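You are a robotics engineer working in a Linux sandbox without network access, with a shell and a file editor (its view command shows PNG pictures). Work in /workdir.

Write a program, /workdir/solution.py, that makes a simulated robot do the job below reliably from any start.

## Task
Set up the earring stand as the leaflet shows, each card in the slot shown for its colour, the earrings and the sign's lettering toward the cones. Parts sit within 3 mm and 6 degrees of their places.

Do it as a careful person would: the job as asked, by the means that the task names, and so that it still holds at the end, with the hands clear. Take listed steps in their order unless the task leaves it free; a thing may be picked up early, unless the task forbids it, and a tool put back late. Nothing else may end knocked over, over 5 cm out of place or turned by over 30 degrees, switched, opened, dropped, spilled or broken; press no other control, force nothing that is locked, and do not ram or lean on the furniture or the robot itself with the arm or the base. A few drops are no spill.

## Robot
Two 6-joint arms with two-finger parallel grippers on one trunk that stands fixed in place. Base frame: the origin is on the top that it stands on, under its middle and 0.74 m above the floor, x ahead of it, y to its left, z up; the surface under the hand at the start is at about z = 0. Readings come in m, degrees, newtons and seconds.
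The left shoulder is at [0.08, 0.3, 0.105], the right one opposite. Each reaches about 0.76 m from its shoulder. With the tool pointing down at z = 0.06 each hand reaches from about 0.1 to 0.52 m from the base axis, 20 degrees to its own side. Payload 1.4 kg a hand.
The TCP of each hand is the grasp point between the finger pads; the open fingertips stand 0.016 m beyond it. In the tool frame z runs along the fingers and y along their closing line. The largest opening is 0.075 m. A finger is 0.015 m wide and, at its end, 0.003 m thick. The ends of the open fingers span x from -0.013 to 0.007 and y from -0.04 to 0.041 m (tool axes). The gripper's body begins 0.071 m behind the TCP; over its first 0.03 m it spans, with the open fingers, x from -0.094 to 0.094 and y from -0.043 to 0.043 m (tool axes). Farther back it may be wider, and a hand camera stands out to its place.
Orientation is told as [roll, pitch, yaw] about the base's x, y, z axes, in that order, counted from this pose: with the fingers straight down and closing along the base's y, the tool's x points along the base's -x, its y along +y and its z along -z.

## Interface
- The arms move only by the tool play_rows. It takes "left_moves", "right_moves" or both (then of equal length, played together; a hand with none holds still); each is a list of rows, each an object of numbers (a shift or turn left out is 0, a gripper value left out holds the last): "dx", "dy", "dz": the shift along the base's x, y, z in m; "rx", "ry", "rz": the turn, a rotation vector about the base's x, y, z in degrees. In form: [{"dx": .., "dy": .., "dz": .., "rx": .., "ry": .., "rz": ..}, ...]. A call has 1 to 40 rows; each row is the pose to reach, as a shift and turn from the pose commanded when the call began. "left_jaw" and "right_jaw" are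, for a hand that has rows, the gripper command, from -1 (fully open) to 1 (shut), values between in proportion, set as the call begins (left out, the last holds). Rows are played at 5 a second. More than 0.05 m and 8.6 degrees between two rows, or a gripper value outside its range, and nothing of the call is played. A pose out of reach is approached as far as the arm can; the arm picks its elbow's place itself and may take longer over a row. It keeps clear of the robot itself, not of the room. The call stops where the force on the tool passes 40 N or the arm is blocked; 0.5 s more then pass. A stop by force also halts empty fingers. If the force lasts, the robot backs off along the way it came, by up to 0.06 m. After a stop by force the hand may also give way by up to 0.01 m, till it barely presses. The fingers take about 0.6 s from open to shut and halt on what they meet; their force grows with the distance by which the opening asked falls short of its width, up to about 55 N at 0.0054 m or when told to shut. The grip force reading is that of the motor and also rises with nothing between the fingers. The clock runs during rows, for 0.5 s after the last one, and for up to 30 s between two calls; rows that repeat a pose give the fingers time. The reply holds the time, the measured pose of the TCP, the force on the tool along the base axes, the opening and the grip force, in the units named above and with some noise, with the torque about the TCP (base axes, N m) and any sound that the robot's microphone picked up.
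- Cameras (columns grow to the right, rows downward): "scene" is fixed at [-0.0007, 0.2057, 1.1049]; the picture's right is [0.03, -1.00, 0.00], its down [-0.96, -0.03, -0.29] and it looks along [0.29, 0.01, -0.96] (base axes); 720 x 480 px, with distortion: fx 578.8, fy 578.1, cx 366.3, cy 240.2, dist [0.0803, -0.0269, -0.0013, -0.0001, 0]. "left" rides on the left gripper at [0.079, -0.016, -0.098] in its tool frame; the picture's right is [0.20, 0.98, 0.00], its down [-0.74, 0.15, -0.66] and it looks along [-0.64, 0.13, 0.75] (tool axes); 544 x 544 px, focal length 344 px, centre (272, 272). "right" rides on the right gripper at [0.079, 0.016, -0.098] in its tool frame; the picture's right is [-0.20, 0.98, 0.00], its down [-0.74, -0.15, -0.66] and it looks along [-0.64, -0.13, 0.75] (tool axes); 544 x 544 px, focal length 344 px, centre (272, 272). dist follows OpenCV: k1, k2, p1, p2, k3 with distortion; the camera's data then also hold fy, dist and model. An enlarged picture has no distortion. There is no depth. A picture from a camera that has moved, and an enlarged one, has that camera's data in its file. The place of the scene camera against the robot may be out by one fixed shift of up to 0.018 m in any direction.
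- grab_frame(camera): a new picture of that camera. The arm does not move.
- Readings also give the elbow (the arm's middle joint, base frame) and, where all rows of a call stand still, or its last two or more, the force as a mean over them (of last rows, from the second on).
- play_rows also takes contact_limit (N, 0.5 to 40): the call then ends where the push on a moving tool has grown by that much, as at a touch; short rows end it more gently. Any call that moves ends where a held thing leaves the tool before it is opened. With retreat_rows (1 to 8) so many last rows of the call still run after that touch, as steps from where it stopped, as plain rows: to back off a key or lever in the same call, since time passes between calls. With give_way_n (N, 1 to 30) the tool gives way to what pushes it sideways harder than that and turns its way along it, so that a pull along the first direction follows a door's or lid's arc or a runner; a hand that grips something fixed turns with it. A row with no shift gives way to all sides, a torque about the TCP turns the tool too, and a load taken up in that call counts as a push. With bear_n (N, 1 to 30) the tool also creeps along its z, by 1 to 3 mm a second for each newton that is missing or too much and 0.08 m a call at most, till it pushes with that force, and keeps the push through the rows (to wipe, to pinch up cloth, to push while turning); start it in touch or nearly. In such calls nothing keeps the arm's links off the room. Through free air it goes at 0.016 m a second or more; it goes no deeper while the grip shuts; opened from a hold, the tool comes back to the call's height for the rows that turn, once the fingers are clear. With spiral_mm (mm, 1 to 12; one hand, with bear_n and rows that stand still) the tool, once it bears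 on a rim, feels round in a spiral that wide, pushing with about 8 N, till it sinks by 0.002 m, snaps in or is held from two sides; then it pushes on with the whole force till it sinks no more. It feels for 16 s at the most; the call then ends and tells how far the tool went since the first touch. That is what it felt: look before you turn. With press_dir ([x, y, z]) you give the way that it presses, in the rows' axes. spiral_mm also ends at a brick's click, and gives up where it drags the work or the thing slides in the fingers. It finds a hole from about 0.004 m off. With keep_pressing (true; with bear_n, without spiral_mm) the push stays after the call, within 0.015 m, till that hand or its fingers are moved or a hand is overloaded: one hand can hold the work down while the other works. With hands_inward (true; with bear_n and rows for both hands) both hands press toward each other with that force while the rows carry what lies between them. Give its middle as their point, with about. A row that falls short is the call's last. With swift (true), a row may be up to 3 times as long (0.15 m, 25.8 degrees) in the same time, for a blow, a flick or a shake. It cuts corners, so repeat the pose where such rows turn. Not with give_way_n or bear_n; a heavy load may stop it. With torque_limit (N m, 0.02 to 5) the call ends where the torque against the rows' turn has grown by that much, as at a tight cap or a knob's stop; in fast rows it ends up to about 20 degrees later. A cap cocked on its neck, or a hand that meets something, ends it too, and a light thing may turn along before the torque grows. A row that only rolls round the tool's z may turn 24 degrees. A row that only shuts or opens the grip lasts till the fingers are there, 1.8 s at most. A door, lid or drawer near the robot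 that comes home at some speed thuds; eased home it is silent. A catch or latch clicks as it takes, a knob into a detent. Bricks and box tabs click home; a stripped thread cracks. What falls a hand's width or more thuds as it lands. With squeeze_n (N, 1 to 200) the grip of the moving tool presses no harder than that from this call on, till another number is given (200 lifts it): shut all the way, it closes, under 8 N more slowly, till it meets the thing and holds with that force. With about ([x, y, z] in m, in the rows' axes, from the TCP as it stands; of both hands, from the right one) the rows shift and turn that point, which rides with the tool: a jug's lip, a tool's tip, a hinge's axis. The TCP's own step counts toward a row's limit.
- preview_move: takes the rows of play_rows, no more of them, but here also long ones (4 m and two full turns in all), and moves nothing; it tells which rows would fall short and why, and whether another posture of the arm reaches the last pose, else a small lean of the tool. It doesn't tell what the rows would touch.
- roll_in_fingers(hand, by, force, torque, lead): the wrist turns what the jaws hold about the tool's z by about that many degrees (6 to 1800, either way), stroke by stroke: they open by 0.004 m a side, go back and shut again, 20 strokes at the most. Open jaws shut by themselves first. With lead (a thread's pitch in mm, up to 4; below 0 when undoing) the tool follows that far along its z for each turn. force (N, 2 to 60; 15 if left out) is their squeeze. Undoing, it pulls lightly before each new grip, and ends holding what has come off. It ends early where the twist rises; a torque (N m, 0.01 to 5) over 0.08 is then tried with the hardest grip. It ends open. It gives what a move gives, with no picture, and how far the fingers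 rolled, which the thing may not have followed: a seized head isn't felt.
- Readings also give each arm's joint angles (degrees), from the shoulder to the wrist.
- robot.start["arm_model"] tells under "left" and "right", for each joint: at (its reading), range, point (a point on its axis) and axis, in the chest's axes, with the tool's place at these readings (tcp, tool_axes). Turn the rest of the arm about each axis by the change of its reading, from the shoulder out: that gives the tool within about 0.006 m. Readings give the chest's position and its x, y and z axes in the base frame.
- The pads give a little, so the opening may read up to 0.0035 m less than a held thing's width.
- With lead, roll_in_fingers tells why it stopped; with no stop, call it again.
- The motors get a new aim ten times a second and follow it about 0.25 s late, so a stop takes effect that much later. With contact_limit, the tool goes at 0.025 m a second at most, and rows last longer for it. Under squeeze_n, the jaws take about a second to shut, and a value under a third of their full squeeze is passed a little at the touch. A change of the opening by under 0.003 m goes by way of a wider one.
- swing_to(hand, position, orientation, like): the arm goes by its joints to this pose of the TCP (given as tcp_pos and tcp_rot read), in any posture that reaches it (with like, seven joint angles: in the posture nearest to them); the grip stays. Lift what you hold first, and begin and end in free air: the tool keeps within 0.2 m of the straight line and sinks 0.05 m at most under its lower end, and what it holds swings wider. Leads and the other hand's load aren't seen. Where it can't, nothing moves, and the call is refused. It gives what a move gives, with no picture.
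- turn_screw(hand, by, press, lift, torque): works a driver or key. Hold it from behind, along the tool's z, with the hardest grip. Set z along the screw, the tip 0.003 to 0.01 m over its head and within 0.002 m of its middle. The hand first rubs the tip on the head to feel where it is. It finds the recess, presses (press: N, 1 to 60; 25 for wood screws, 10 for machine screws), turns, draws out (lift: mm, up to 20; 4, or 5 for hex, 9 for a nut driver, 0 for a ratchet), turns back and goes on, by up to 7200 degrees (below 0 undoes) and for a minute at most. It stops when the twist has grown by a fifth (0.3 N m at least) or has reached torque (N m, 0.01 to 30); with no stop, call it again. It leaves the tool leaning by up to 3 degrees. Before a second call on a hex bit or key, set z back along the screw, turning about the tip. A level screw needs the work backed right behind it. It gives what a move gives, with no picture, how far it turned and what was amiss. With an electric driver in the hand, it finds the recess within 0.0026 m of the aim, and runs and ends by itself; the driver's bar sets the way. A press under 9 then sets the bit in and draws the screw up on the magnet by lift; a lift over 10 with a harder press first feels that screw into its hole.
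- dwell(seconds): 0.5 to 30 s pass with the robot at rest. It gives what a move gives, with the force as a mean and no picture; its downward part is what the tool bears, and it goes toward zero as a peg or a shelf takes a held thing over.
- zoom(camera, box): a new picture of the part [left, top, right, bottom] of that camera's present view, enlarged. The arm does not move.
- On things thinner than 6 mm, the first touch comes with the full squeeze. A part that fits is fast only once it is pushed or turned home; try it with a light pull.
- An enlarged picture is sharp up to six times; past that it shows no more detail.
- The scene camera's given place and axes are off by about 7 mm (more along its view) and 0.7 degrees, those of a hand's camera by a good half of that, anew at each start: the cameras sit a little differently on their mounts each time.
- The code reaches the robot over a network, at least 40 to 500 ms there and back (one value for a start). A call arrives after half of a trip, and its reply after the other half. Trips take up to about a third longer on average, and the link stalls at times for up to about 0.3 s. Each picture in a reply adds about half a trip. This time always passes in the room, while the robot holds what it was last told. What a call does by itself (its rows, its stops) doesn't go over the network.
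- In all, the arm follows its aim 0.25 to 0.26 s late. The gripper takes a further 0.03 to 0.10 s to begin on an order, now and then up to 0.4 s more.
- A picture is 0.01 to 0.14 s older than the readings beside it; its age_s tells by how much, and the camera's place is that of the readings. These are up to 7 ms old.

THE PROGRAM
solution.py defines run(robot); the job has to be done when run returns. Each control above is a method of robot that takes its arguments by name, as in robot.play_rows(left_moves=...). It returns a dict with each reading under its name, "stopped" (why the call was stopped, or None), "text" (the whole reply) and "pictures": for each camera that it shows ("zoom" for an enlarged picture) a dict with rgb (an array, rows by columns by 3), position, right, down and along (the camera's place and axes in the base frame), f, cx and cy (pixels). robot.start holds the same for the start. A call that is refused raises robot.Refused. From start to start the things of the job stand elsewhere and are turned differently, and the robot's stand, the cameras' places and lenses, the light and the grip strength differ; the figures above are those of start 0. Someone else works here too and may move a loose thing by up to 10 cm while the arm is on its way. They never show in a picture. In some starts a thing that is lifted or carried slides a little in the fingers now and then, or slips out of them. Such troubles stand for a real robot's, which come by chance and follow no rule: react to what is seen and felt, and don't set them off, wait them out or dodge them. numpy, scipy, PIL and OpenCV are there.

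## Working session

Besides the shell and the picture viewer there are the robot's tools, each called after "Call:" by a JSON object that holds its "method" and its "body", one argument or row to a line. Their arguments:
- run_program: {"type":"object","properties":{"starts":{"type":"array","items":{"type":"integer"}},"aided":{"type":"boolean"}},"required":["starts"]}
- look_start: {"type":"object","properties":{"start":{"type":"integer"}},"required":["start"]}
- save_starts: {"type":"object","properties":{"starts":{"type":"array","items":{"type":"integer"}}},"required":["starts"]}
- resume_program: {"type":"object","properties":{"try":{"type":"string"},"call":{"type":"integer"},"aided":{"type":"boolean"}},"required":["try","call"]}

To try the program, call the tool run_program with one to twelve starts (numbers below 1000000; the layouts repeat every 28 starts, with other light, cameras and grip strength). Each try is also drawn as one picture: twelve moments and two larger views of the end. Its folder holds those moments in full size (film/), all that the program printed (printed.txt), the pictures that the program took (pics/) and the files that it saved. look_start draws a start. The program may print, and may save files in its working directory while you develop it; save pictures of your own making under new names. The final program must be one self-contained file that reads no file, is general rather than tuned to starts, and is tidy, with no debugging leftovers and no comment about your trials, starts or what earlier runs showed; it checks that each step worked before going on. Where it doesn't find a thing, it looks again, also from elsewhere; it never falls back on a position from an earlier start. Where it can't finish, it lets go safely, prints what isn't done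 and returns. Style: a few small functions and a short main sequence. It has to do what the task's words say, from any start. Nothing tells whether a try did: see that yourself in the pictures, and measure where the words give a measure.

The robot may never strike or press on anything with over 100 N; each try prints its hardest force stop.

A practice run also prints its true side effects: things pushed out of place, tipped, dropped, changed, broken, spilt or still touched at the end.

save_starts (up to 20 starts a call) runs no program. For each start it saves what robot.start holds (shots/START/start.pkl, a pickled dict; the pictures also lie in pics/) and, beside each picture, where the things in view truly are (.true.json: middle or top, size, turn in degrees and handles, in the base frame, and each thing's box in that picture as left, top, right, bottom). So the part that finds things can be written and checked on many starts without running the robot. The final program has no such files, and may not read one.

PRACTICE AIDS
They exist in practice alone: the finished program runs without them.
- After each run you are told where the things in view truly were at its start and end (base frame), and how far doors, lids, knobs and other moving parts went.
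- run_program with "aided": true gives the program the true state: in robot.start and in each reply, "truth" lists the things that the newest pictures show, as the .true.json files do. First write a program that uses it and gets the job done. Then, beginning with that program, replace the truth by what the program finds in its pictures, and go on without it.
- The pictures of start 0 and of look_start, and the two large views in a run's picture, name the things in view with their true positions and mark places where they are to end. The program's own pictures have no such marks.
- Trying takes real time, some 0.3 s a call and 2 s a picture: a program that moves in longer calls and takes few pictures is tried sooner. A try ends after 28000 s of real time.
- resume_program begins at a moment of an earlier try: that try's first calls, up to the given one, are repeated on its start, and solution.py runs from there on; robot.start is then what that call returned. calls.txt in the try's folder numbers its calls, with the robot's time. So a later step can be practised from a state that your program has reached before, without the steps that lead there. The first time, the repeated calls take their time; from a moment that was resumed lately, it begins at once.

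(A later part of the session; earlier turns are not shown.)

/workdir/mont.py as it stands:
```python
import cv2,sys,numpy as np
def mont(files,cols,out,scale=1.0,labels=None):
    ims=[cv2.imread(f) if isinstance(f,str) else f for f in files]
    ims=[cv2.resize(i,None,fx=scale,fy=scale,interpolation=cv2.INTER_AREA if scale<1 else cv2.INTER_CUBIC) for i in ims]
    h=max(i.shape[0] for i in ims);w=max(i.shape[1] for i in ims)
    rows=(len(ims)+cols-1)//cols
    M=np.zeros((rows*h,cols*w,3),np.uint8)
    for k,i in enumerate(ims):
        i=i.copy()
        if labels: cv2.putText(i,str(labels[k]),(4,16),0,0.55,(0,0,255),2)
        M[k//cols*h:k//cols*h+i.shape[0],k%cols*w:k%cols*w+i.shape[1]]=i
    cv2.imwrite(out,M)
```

View /workdir/v/m0.png

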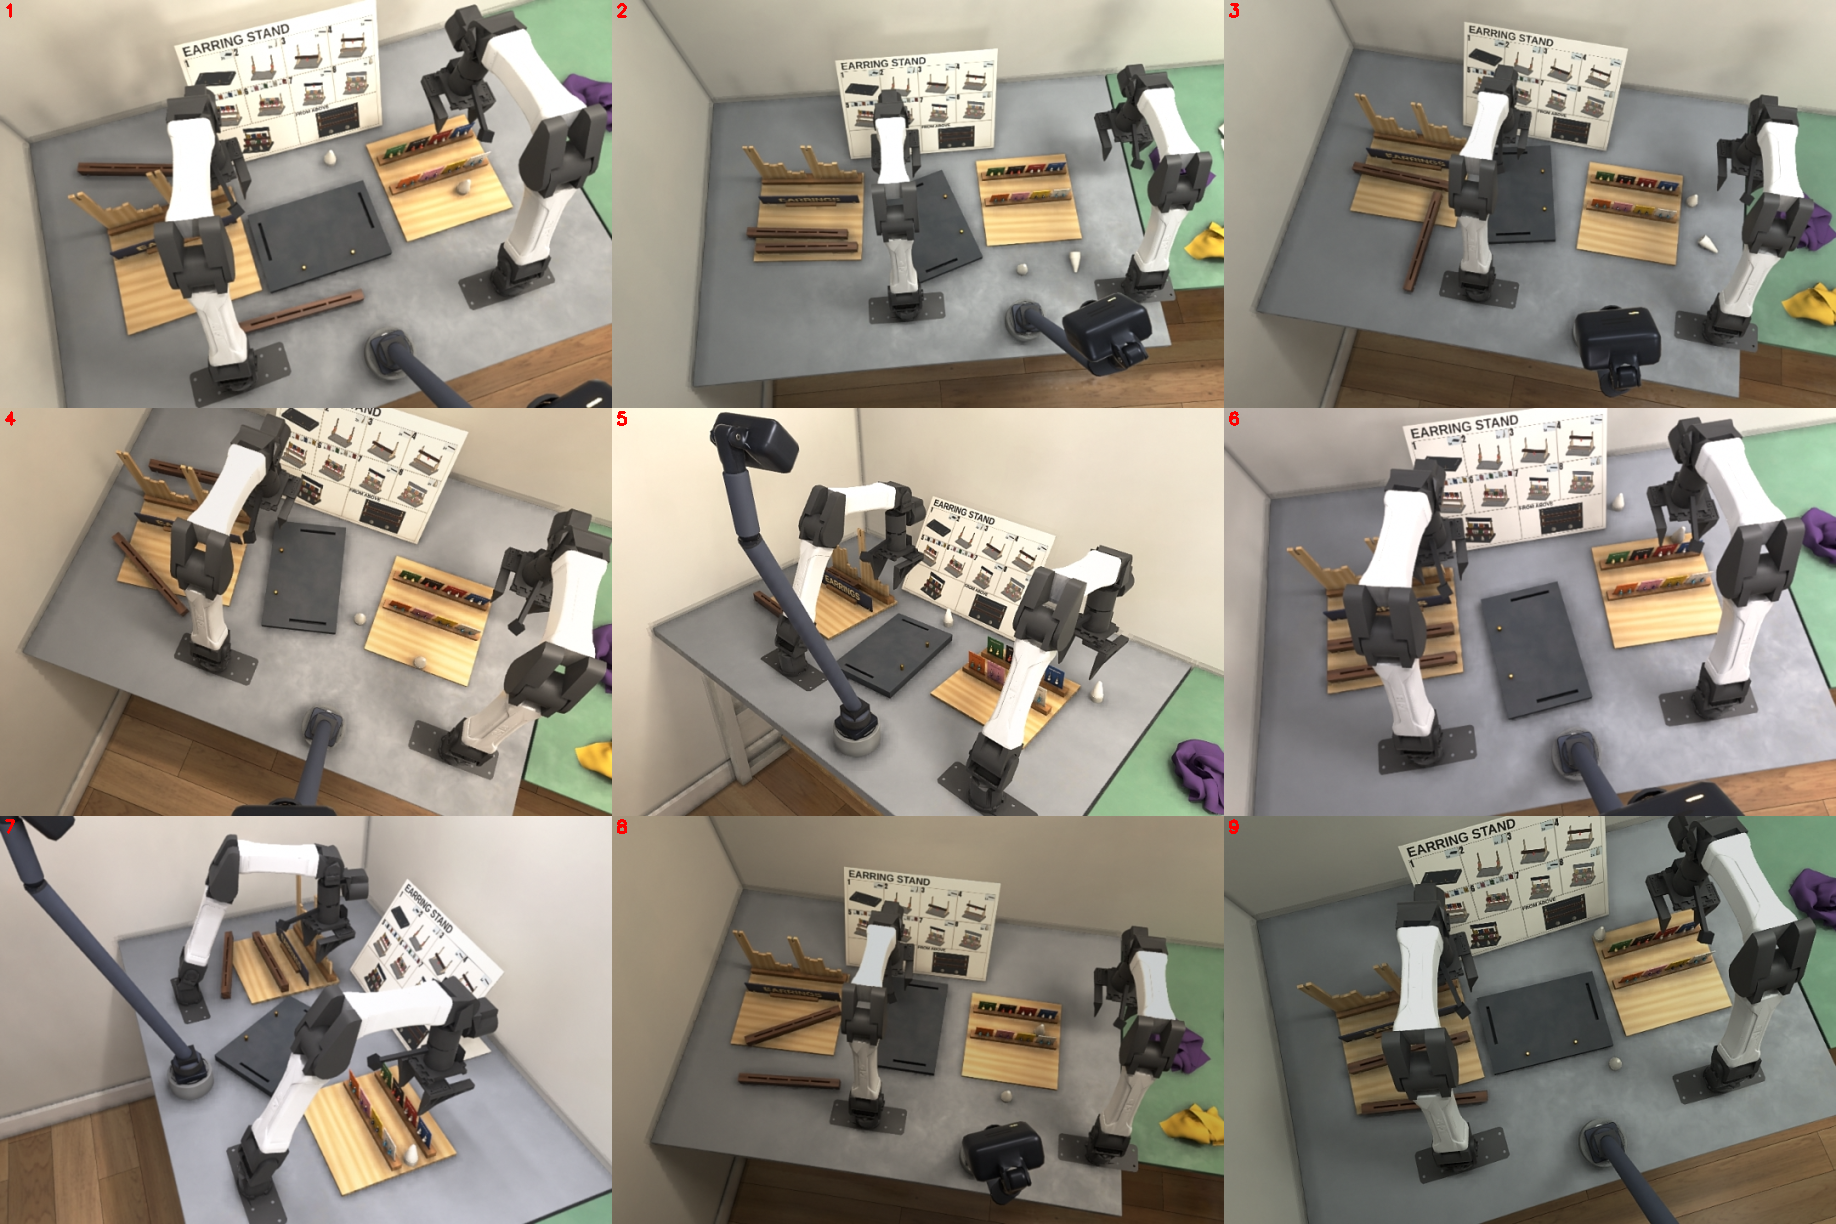

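View /workdir/v/m1.png

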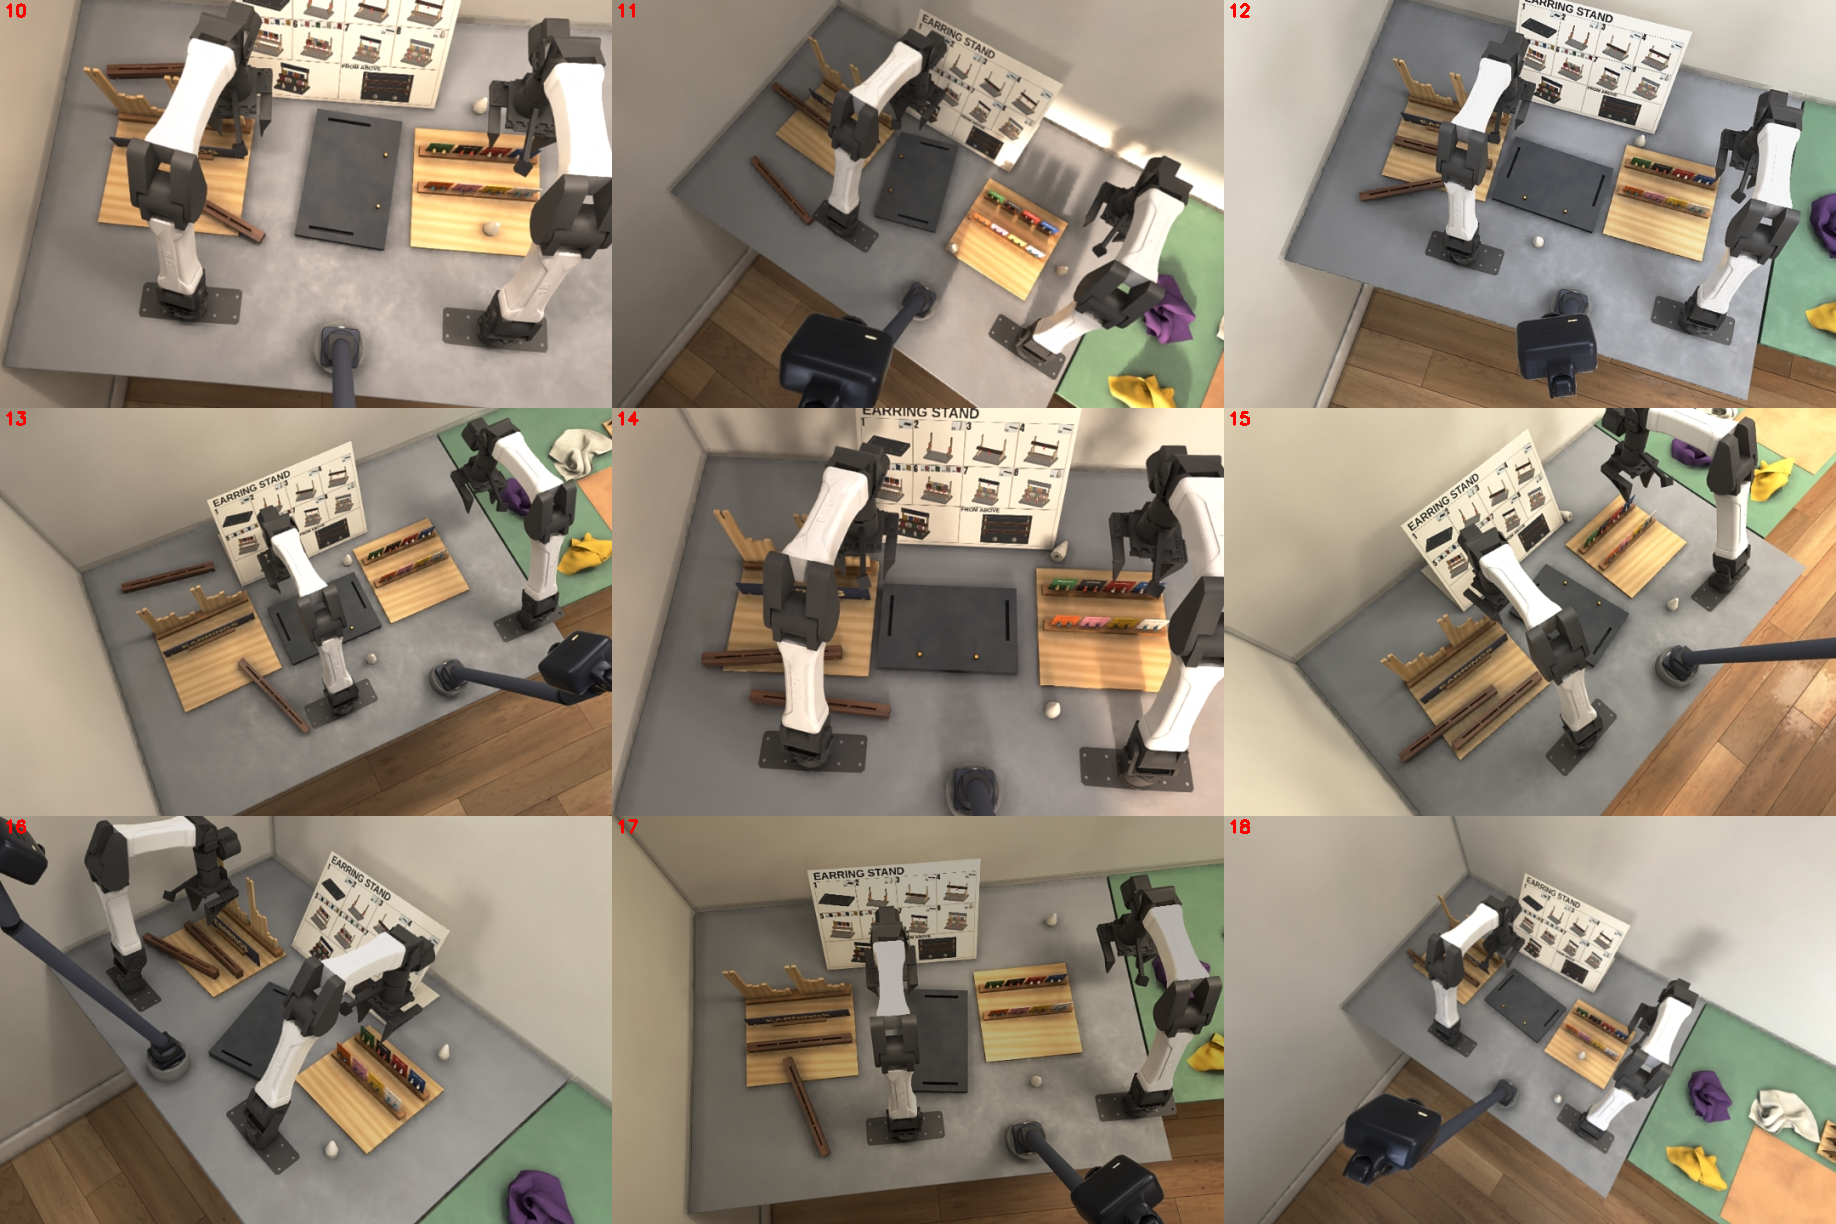

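View /workdir/v/m2.png

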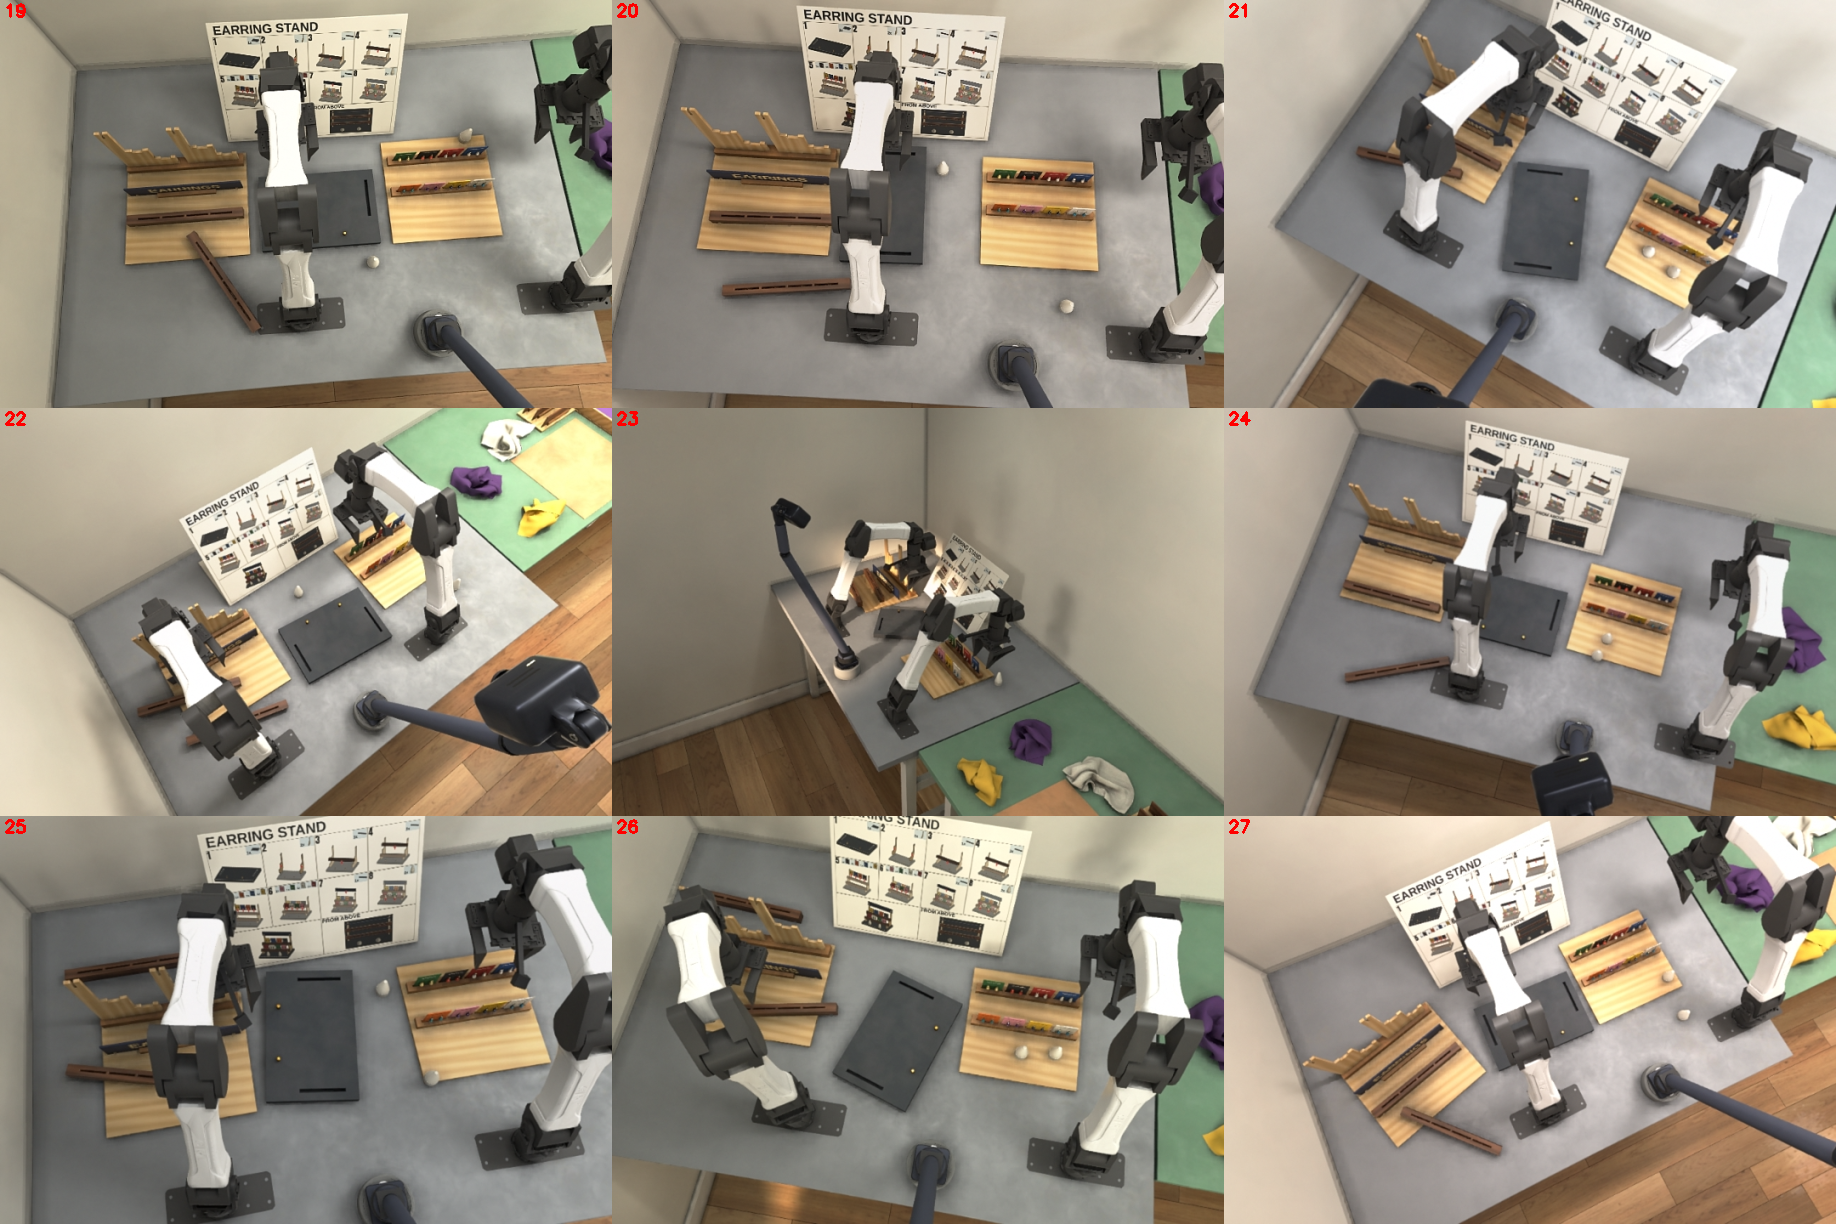

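```bash
cd /workdir; python3 - <<'E'
import pickle,numpy as np
for s in list(range(0,40)):
    d=pickle.load(open(f'shots/{s}/start.pkl','rb'))
    p=d['pictures']['scene']
    print(s,d['left_tcp_pos'],d['left_tcp_rot'],d['right_tcp_pos'],d['chest position'],np.round(p['position'],2),p['f'],p['rgb'].shape,d['pictures']['left']['f'],d['pictures']['left'].get('dist'),p.get('model'))
E
cat > solution.py <<'E'
import numpy as np, cv2
def run(robot):
    r=robot.play_rows(left_moves=[{"dz":0.04*(i+1)} for i in range(5)])
    print(r["text"]); print(r.keys(), r["pictures"].keys())
    r=robot.play_rows(left_moves=[{"dy":0.035*(i+1),"dx":-0.04*(i+1),"rz":8*(i+1)} if False else {"dy":0.03*(i+1),"dx":-0.035*(i+1),"rz":8*(i+1)} for i in range(10)])
    print(r["text"])
    r=robot.grab_frame(camera="scene")
    print(r["text"])
    for b in ([240,0,500,170],[245,20,370,105],[365,20,490,105],[245,65,370,150],[365,65,490,150],[255,100,380,170],[355,100,480,170],[270,185,440,310],[85,115,290,250],[430,165,620,300]):
        r=robot.zoom(camera="scene",box=b)
        z=r["pictures"]["zoom"]
        print(b,{k:(v if k!='rgb' else v.shape) for k,v in z.items()}, r["time_s"])
    print(r["text"])
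E
```

```text
0 [0.3962, 0.2968, 0.1139] [-0.2, 1.6, 0.0] [0.398, -0.2969, 0.1208] [0.0, 0.0002, 0.1051] [-0.    0.21  1.1 ] 578.8 (480, 720, 3) 343.6 None radial
1 [0.3885, 0.2199, 0.1208] [-0.1, 1.2, 0.0] [0.3991, -0.2993, 0.1268] [0.0, 0.0, 0.1052] [-0.02  0.16  1.05] 559.7 (480, 720, 3) 343.6 None radial
2 [0.3954, 0.2971, 0.1154] [-0.1, 1.7, 0.0] [0.398, -0.297, 0.1207] [0.0001, -0.0001, 0.105] [-0.21  0.26  1.42] 637.8 (480, 720, 3) 343.6 None radial
3 [0.3992, 0.2968, 0.1181] [-0.3, 0.8, 0.0] [0.3982, -0.2968, 0.1205] [0.0, -0.0002, 0.1051] [-0.24  0.09  1.39] 637.8 (480, 720, 3) 343.6 None radial
4 [0.3986, 0.2969, 0.1206] [-0.2, 0.8, 0.1] [0.3959, -0.297, 0.1233] [0.0, 0.0001, 0.105] [-0.01  0.02  1.12] 532.6 (480, 720, 3) 343.6 None radial
5 [0.3972, 0.2969, 0.1135] [-0.2, 1.3, 0.0] [0.398, -0.297, 0.1204] [0.0, 0.0001, 0.1051] [-0.53 -0.65  0.91] 637.8 (480, 720, 3) 343.6 None radial
6 [0.3875, 0.2209, 0.1246] [0.2, 1.4, 0.0] [0.3984, -0.2973, 0.1202] [-0.0001, -0.0001, 0.1051] [-0.07  0.1   1.01] 549.6 (480, 720, 3) 343.6 None radial
7 [0.3871, 0.2212, 0.1326] [0.2, 1.6, 0.0] [0.3976, -0.2974, 0.1207] [0.0, 0.0, 0.1051] [-0.06 -0.86  1.  ] 637.8 (480, 720, 3) 343.6 None radial
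8 [0.3979, 0.2972, 0.1165] [-0.2, 1.1, 0.0] [0.3984, -0.2966, 0.1202] [0.0, -0.0, 0.1051] [-0.28  0.1   1.42] 637.8 (480, 720, 3) 343.6 None radial
9 [0.3888, 0.2201, 0.1149] [0.0, 1.0, 0.0] [0.3983, -0.2967, 0.1208] [-0.0002, 0.0002, 0.105] [0.06 0.13 1.09] 556.3 (480, 720, 3) 343.6 None radial
10 [0.3875, 0.2201, 0.1238] [-0.1, 1.3, 0.0] [0.3981, -0.2974, 0.1202] [0.0001, -0.0, 0.1052] [0.   0.04 1.1 ] 636.4 (480, 720, 3) 343.6 None radial
11 [0.3981, 0.2966, 0.1191] [-0.3, 1.1, -0.1] [0.3949, -0.2968, 0.1261] [-0.0, -0.0001, 0.105] [-0.04 -0.02  1.09] 448.4 (480, 720, 3) 343.6 None radial
12 [0.3945, 0.2973, 0.1137] [-0.1, 2.0, 0.1] [0.3981, -0.2967, 0.1202] [-0.0001, -0.0001, 0.1049] [-0.13  0.02  1.41] 637.8 (480, 720, 3) 343.6 None radial
13 [0.3976, 0.2967, 0.1136] [-0.2, 1.2, -0.1] [0.3984, -0.2966, 0.1221] [-0.0002, 0.0001, 0.1048] [-0.15  0.48  1.5 ] 637.8 (480, 720, 3) 343.6 None radial
14 [0.3879, 0.2204, 0.1118] [0.0, 1.3, 0.0] [0.3981, -0.2969, 0.1207] [-0.0001, 0.0001, 0.105] [-0.08  0.07  1.06] 637.8 (480, 720, 3) 343.6 None radial
15 [0.3869, 0.2205, 0.1343] [0.1, 1.6, 0.0] [0.3984, -0.2968, 0.1205] [-0.0001, -0.0002, 0.1048] [0.07 0.45 1.04] 466.0 (480, 720, 3) 343.6 None radial
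16 [0.3053, 0.2971, 0.1321] [-0.2, 1.1, -0.1] [0.3981, -0.2967, 0.1203] [-0.0, -0.0, 0.1049] [-0.23 -0.82  1.15] 637.8 (480, 720, 3) 343.6 None radial
17 [0.3948, 0.2972, 0.1143] [-0.2, 1.9, 0.0] [0.3982, -0.2974, 0.1207] [0.0001, 0.0001, 0.1049] [-0.07  0.27  1.43] 637.8 (480, 720, 3) 343.6 None radial
18 [0.3955, 0.2972, 0.1068] [-0.2, 1.6, 0.0] [0.3985, -0.2972, 0.121] [-0.0001, 0.0001, 0.1049] [-0.   -0.13  1.08] 331.8 (480, 720, 3) 343.6 None radial
19 [0.3971, 0.2967, 0.1283] [-0.2, 1.4, -0.1] [0.3972, -0.2967, 0.1251] [0.0001, -0.0001, 0.105] [0.02 0.28 1.11] 547.0 (480, 720, 3) 343.6 None radial
20 [0.3975, 0.2965, 0.1036] [-0.3, 1.1, 0.0] [0.3977, -0.2969, 0.1209] [0.0, 0.0, 0.105] [-0.01  0.19  1.15] 612.5 (480, 720, 3) 343.6 None radial
21 [0.388, 0.2208, 0.1255] [0.0, 1.4, 0.0] [0.3977, -0.2972, 0.1206] [-0.0, 0.0002, 0.1051] [ 0.04 -0.04  1.08] 522.6 (480, 720, 3) 343.6 None radial
22 [0.3055, 0.2969, 0.1254] [-0.3, 0.9, -0.2] [0.3974, -0.2969, 0.1191] [0.0, 0.0001, 0.105] [-0.04  0.25  1.07] 455.9 (480, 720, 3) 343.6 None radial
23 [0.3963, 0.2968, 0.1129] [-0.2, 1.5, 0.0] [0.3979, -0.2972, 0.1194] [-0.0001, -0.0, 0.105] [-0.49 -1.52  1.38] 637.8 (480, 720, 3) 343.6 None radial
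24 [0.3971, 0.2968, 0.1262] [-0.3, 1.4, -0.1] [0.3979, -0.297, 0.1243] [0.0, -0.0001, 0.1051] [-0.13  0.08  1.44] 637.8 (480, 720, 3) 343.6 None radial
25 [0.388, 0.2192, 0.1123] [-0.4, 1.2, -0.1] [0.3971, -0.2971, 0.1212] [-0.0002, -0.0, 0.1049] [0.   0.16 1.09] 637.8 (480, 720, 3) 343.6 None radial
26 [0.2665, 0.4697, 0.1134] [0.1, -0.1, -0.1] [0.3978, -0.2971, 0.1206] [0.0, 0.0001, 0.1049] [-0.04  0.01  1.11] 583.0 (480, 720, 3) 343.6 None radial
27 [0.3972, 0.2976, 0.114] [0.1, 1.3, 0.1] [0.398, -0.2971, 0.1205] [-0.0, 0.0, 0.105] [0.05 0.34 1.13] 490.8 (480, 720, 3) 343.6 None radial
28 [0.3958, 0.2969, 0.1138] [-0.2, 1.6, 0.0] [0.3979, -0.2966, 0.1208] [-0.0001, 0.0001, 0.1049] [-0.16  0.12  1.42] 637.8 (480, 720, 3) 343.6 None radial
29 [0.3886, 0.22, 0.121] [0.0, 1.2, 0.0] [0.3992, -0.2994, 0.1267] [0.0001, 0.0001, 0.105] [-0.04  0.13  1.05] 574.0 (480, 720, 3) 343.6 None radial
30 [0.3952, 0.2971, 0.115] [-0.1, 1.7, 0.0] [0.3978, -0.2971, 0.1204] [0.0, 0.0002, 0.105] [-0.29  0.23  1.39] 637.8 (480, 720, 3) 343.6 None radial
31 [0.3991, 0.2969, 0.1183] [-0.3, 0.8, 0.0] [0.3981, -0.2966, 0.1206] [-0.0001, 0.0, 0.1049] [-0.16  0.08  1.42] 637.8 (480, 720, 3) 343.6 None radial
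32 [0.399, 0.2969, 0.1207] [-0.1, 0.9, 0.0] [0.396, -0.2969, 0.1231] [-0.0002, -0.0001, 0.105] [-0.63 -0.71  0.63] 637.8 (480, 720, 3) 343.6 None radial
33 [0.3974, 0.2968, 0.1134] [-0.2, 1.3, 0.0] [0.3981, -0.2971, 0.1205] [-0.0001, 0.0002, 0.1047] [-0.45 -1.12  1.13] 637.8 (480, 720, 3) 343.6 None radial
34 [0.3874, 0.2208, 0.1246] [0.2, 1.3, 0.0] [0.3981, -0.2972, 0.1202] [0.0001, -0.0002, 0.1051] [0.03 0.08 1.05] 547.9 (480, 720, 3) 343.6 None radial
35 [0.3869, 0.221, 0.1325] [0.2, 1.6, 0.0] [0.3976, -0.2975, 0.121] [0.0, -0.0001, 0.105] [-0.34 -0.88  1.43] 637.8 (480, 720, 3) 343.6 None radial
36 [0.3974, 0.2971, 0.1166] [-0.2, 1.2, 0.0] [0.3982, -0.2967, 0.12] [-0.0001, 0.0, 0.1051] [-0.12  0.57  1.42] 637.8 (480, 720, 3) 343.6 None radial
37 [0.3887, 0.2201, 0.1149] [0.0, 1.0, 0.0] [0.3983, -0.2966, 0.1207] [0.0001, -0.0, 0.1051] [-0.59 -0.81  0.64] 637.8 (480, 720, 3) 343.6 None radial
38 [0.3878, 0.22, 0.1239] [0.0, 1.2, -0.1] [0.398, -0.2974, 0.1204] [-0.0, -0.0001, 0.1052] [-0.72 -1.35  1.53] 637.8 (480, 720, 3) 343.6 None radial
39 [0.3984, 0.2964, 0.1192] [-0.3, 1.1, -0.1] [0.3949, -0.2969, 0.1265] [0.0001, -0.0002, 0.1051] [-0.08  0.1   1.11] 576.3 (480, 720, 3) 343.6 None radial
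```

Call:
{"method": "run_program", "body": {
  "starts": [0],
  "aided": true
}}

```text
start 0: the program crashed; ended at 4 s after 4 calls; force stops 0; side effects: none; picture: runs/003_start0/film.png
truly, at the start (base frame, m): slate plinth middle [0.305, 0.239, 0.018], turned -94.0 degrees; stepped side middle [0.454, 0.626, 0.112], turned 0.0 degrees; slotted rail middle [0.116, 0.53, 0.013], turned -80.0 degrees; ring cone middle [0.363, -0.127, 0.036], turned -8.0 degrees; stepped side middle [0.455, 0.482, 0.112], turned 0.0 degrees; slotted rail middle [0.308, 0.551, 0.022], turned 110.0 degrees; ring cone middle [0.409, -0.238, 0.027], turned -119.0 degrees; red display card middle [0.408, -0.088, 0.044], turned -90.0 degrees; white display card middle [0.328, -0.144, 0.044], turned -90.0 degrees; green display card middle [0.408, 0.024, 0.044], turned -90.0 degrees; pink display card middle [0.328, -0.032, 0.044], turned -90.0 degrees; yellow display card middle [0.328, -0.088, 0.044], turned -90.0 degrees; blue display card middle [0.408, -0.144, 0.044], turned -90.0 degrees; orange display card middle [0.328, 0.024, 0.044], turned -90.0 degrees; black display card middle [0.408, -0.032, 0.044], turned -90.0 degrees; earring sign middle [0.385, 0.551, 0.033], turned -90.0 degrees
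truly, at the end (base frame, m): slate plinth middle [0.305, 0.239, 0.018], turned -94.0 degrees; stepped side middle [0.454, 0.626, 0.112], turned 0.0 degrees; slotted rail middle [0.116, 0.53, 0.013], turned -80.0 degrees; ring cone middle [0.363, -0.127, 0.036], turned -8.0 degrees; stepped side middle [0.455, 0.482, 0.112], turned 0.0 degrees; slotted rail middle [0.308, 0.551, 0.022], turned 110.0 degrees; ring cone middle [0.409, -0.238, 0.027], turned -119.0 degrees; red display card middle [0.408, -0.088, 0.044], turned -90.0 degrees; white display card middle [0.328, -0.144, 0.044], turned -90.0 degrees; green display card middle [0.408, 0.024, 0.044], turned -90.0 degrees; pink display card middle [0.328, -0.032, 0.044], turned -90.0 degrees; yellow display card middle [0.328, -0.088, 0.044], turned -90.0 degrees; blue display card middle [0.408, -0.144, 0.044], turned -90.0 degrees; orange display card middle [0.328, 0.024, 0.044], turned -90.0 degrees; black display card middle [0.408, -0.032, 0.044], turned -90.0 degrees; earring sign middle [0.385, 0.551, 0.033], turned -90.0 degrees
ft_torque: [0.04, 0.01, -0.01]
left_opening: 0.075
left_gripper_force: 0.1
left_joint angles: [0.4, 26.2, 0.0, 67.5, 87.7, 89.8, 0.4]
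left_elbow: [0.1957, 0.3005, 0.3385]
left hand out of reach, approached as far as the arm can: row 1 (row 1: joint 4 at its end (1 is at the shoulder); short by 0.007 m and 0.0 degrees)
right_tcp_pos: [0.398, -0.2966, 0.1208]
right_tcp_rot: [0.2, 1.7, 0.1]
right_wrist_force: [0.9, 0.2, -0.5]
right_torque: [0.01, -0.03, 0.01]
right_opening: 0.075
right_gripper_force: 0.1
right_joint angles: [0.4, 26.4, 0.0, 73.2, 82.1, 89.8, 0.3]
right_elbow: [0.1951, -0.3, 0.3406]
left joints allow a turn about the tool's z of: [120.0, -120.0]
chest position: [0.0, 0.0002, 0.1051]
chest axes: [[1.0, 0.0, 0.0], [0.0, 1.0, 0.0], [0.0, 0.0, 1.0]]
dict_keys(['stopped', 'text', 'time_s', 'left_tcp_pos', 'left_tcp_rot', 'left_wrist_force', 'left_torque', 'left_opening', 'left_gripper_force', 'left_joint angles', 'left_elbow', 'left hand out of reach, approached as far as the arm can', 'right_tcp_pos', 'right_tcp_rot', 'right_wrist_force', 'right_torque', 'right_opening', 'right_gripper_force', 'right_joint angles', 'right_elbow', "left joints allow a turn about the tool's z of", 'chest position', 'chest axes', 'truth', 'pictures']) dict_keys([])
time_s: 3.6
left_tcp_pos: [0.0453, 0.5969, 0.146]
left_tcp_rot: [-0.1, 1.0, 79.7]
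left_wrist_force: [0.9, -1.5, -2.0]
left_torque: [0.01, 0.02, 0.0]
left_opening: 0.075
left_gripper_force: 0.1
left_joint angles: [-91.1, 16.2, 0.0, 81.4, 83.4, 90.1, -11.4]
left_elbow: [0.0565, 0.3925, 0.3569]
right_tcp_pos: [0.398, -0.2966, 0.1208]
right_tcp_rot: [0.2, 1.7, 0.1]
right_wrist_force: [-0.3, 0.2, -0.2]
right_torque: [-0.03, 0.01, -0.02]
right_opening: 0.075
right_gripper_force: 0.0
right_joint angles: [0.4, 26.4, 0.0, 73.2, 82.1, 89.8, 0.3]
right_elbow: [0.1951, -0.3, 0.3406]
left joints allow a turn about the tool's z of: [110.0, -130.0]
chest position: [0.0, 0.0002, 0.1051]
chest axes: [[1.0, 0.0001, 0.0], [-0.0001, 1.0, 0.0], [0.0, 0.0, 1.0]]
taken
Traceback (most recent call last):
  File "solution.py", line 12, in run
    print(b,{k:(v if k!='rgb' else v.shape) for k,v in z.items()}, r["time_s"])
                                                                   ~^^^^^^^^^^
KeyError: 'time_s'
```

```bash
cd /workdir; sed -i 's/, r\["time_s"\])/)/' solution.py; sed -i 's/print(r\["text"\])/pass/' solution.py; cat runs/003_start0/calls.txt; ls runs/003_start0 runs/003_start0/*/
```

```text
1 0.9 s play_rows
2 3.6 s play_rows
3 3.7 s grab_frame
4 4.0 s zoom
runs/003_start0:
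calls.txt
film
film.png
pics
printed.txt
solution.py

runs/003_start0/film/:
00_0s.png
01_0s.png
02_0s.png
03_4s.png
04_4s.png
05_4s.png
06_4s.png
07_4s.png
08_4s.png
09_4s.png
10_4s.png
11_4s.png

runs/003_start0/pics/:
000_left.json
000_left.png
000_right.json
000_right.png
000_scene.json
000_scene.png
003_scene.json
003_scene.png
004_zoom.json
004_zoom.png
```

Call:
{"method": "run_program", "body": {
  "starts": [0]
}}

```text
start 0: the program ran to its end; ended at 7 s after 13 calls; force stops 0; side effects: none; picture: runs/004_start0/film.png
truly, at the start (base frame, m): slate plinth middle [0.305, 0.239, 0.018], turned -94.0 degrees; stepped side middle [0.454, 0.626, 0.112], turned 0.0 degrees; slotted rail middle [0.116, 0.53, 0.013], turned -80.0 degrees; ring cone middle [0.363, -0.127, 0.036], turned -8.0 degrees; stepped side middle [0.455, 0.482, 0.112], turned 0.0 degrees; slotted rail middle [0.308, 0.551, 0.022], turned 110.0 degrees; ring cone middle [0.409, -0.238, 0.027], turned -119.0 degrees; red display card middle [0.408, -0.088, 0.044], turned -90.0 degrees; white display card middle [0.328, -0.144, 0.044], turned -90.0 degrees; green display card middle [0.408, 0.024, 0.044], turned -90.0 degrees; pink display card middle [0.328, -0.032, 0.044], turned -90.0 degrees; yellow display card middle [0.328, -0.088, 0.044], turned -90.0 degrees; blue display card middle [0.408, -0.144, 0.044], turned -90.0 degrees; orange display card middle [0.328, 0.024, 0.044], turned -90.0 degrees; black display card middle [0.408, -0.032, 0.044], turned -90.0 degrees; earring sign middle [0.385, 0.551, 0.033], turned -90.0 degrees
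truly, at the end (base frame, m): slate plinth middle [0.305, 0.239, 0.018], turned -94.0 degrees; stepped side middle [0.454, 0.626, 0.112], turned 0.0 degrees; slotted rail middle [0.116, 0.53, 0.013], turned -80.0 degrees; ring cone middle [0.363, -0.127, 0.036], turned -8.0 degrees; stepped side middle [0.455, 0.482, 0.112], turned 0.0 degrees; slotted rail middle [0.308, 0.551, 0.022], turned 110.0 degrees; ring cone middle [0.409, -0.238, 0.027], turned -119.0 degrees; red display card middle [0.408, -0.088, 0.044], turned -90.0 degrees; white display card middle [0.328, -0.144, 0.044], turned -90.0 degrees; green display card middle [0.408, 0.024, 0.044], turned -90.0 degrees; pink display card middle [0.328, -0.032, 0.044], turned -90.0 degrees; yellow display card middle [0.328, -0.088, 0.044], turned -90.0 degrees; blue display card middle [0.408, -0.144, 0.044], turned -90.0 degrees; orange display card middle [0.328, 0.024, 0.044], turned -90.0 degrees; black display card middle [0.408, -0.032, 0.044], turned -90.0 degrees; earring sign middle [0.385, 0.551, 0.033], turned -90.0 degrees
n': array([-0.9575, -0.025 , -0.2874]), 'along': array([ 0.2873,  0.0075, -0.9578]), 'f': 3338.8, 'cx': 696.4, 'cy': 1256.0, 'age_s': 0.029, 'rgb': (482, 720, 3)}
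[365, 20, 490, 105] {'position': array([-7.0000e-04,  2.0570e-01,  1.1049e+00]), 'right': array([ 0.0261, -0.9997,  0.    ]), 'down': array([-0.9575, -0.025 , -0.2874]), 'along': array([ 0.2873,  0.0075, -0.9578]), 'f': 3338.8, 'cx': 9.7, 'cy': 1256.0, 'age_s': 0.055, 'rgb': (482, 720, 3)}
[245, 65, 370, 150] {'position': array([-7.0000e-04,  2.0570e-01,  1.1049e+00]), 'right': array([ 0.0261, -0.9997,  0.    ]), 'down': array([-0.9575, -0.025 , -0.2874]), 'along': array([ 0.2873,  0.0075, -0.9578]), 'f': 3310.4, 'cx': 694.4, 'cy': 995.2, 'age_s': 0.038, 'rgb': (482, 720, 3)}
[365, 65, 490, 150] {'position': array([-7.0000e-04,  2.0570e-01,  1.1049e+00]), 'right': array([ 0.0261, -0.9997,  0.    ]), 'down': array([-0.9575, -0.025 , -0.2874]), 'along': array([ 0.2873,  0.0075, -0.9578]), 'f': 3310.4, 'cx': 11.7, 'cy': 995.2, 'age_s': 0.054, 'rgb': (482, 720, 3)}
[255, 100, 380, 170] {'position': array([-7.0000e-04,  2.0570e-01,  1.1049e+00]), 'right': array([ 0.0261, -0.9997,  0.    ]), 'down': array([-0.9575, -0.025 , -0.2874]), 'along': array([ 0.2873,  0.0075, -0.9578]), 'f': 3346.3, 'cx': 640.7, 'cy': 846.7, 'age_s': 0.036, 'rgb': (482, 720, 3)}
[355, 100, 480, 170] {'position': array([-7.0000e-04,  2.0570e-01,  1.1049e+00]), 'right': array([ 0.0261, -0.9997,  0.    ]), 'down': array([-0.9575, -0.025 , -0.2874]), 'along': array([ 0.2873,  0.0075, -0.9578]), 'f': 3346.3, 'cx': 65.3, 'cy': 846.7, 'age_s': 0.052, 'rgb': (482, 720, 3)}
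[270, 185, 440, 310] {'position': array([-7.0000e-04,  2.0570e-01,  1.1049e+00]), 'right': array([ 0.0261, -0.9997,  0.    ]), 'down': array([-0.9575, -0.025 , -0.2874]), 'along': array([ 0.2873,  0.0075, -0.9578]), 'f': 2232.2, 'cx': 403.2, 'cy': 212.8, 'age_s': 0.024, 'rgb': (482, 720, 3)}
[85, 115, 290, 250] {'position': array([-7.0000e-04,  2.0570e-01,  1.1049e+00]), 'right': array([ 0.0261, -0.9997,  0.    ]), 'down': array([-0.9575, -0.025 , -0.2874]), 'along': array([ 0.2873,  0.0075, -0.9578]), 'f': 2076.1, 'cx': 991.9, 'cy': 446.9, 'age_s': 0.027, 'rgb': (482, 720, 3)}
[430, 165, 620, 300] {'position': array([-7.0000e-04,  2.0570e-01,  1.1049e+00]), 'right': array([ 0.0261, -0.9997,  0.    ]), 'down': array([-0.9575, -0.025 , -0.2874]), 'along': array([ 0.2873,  0.0075, -0.9578]), 'f': 2070.0, 'cx': -201.0, 'cy': 268.3, 'age_s': 0.03, 'rgb': (482, 720, 3)}
```

```bash
cd /workdir; python3 -c "
from mont import *
P='runs/004_start0/pics/'
mont([P+f'{i:03d}_zoom.png' for i in (5,6,7,8,9,10)],2,'v/a.png',1.25)
mont([P+f'{i:03d}_zoom.png' for i in (4,11,12,13)],2,'v/b.png',1.25)
"; cat runs/004_start0/calls.txt
```

```text
1 0.9 s play_rows
2 3.6 s play_rows
3 3.7 s grab_frame
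4 4.0 s zoom
5 4.2 s zoom
6 4.5 s zoom
7 4.8 s zoom
8 5.0 s zoom
9 5.3 s zoom
10 5.5 s zoom
11 6.0 s zoom
12 6.2 s zoom
13 6.5 s zoom
```

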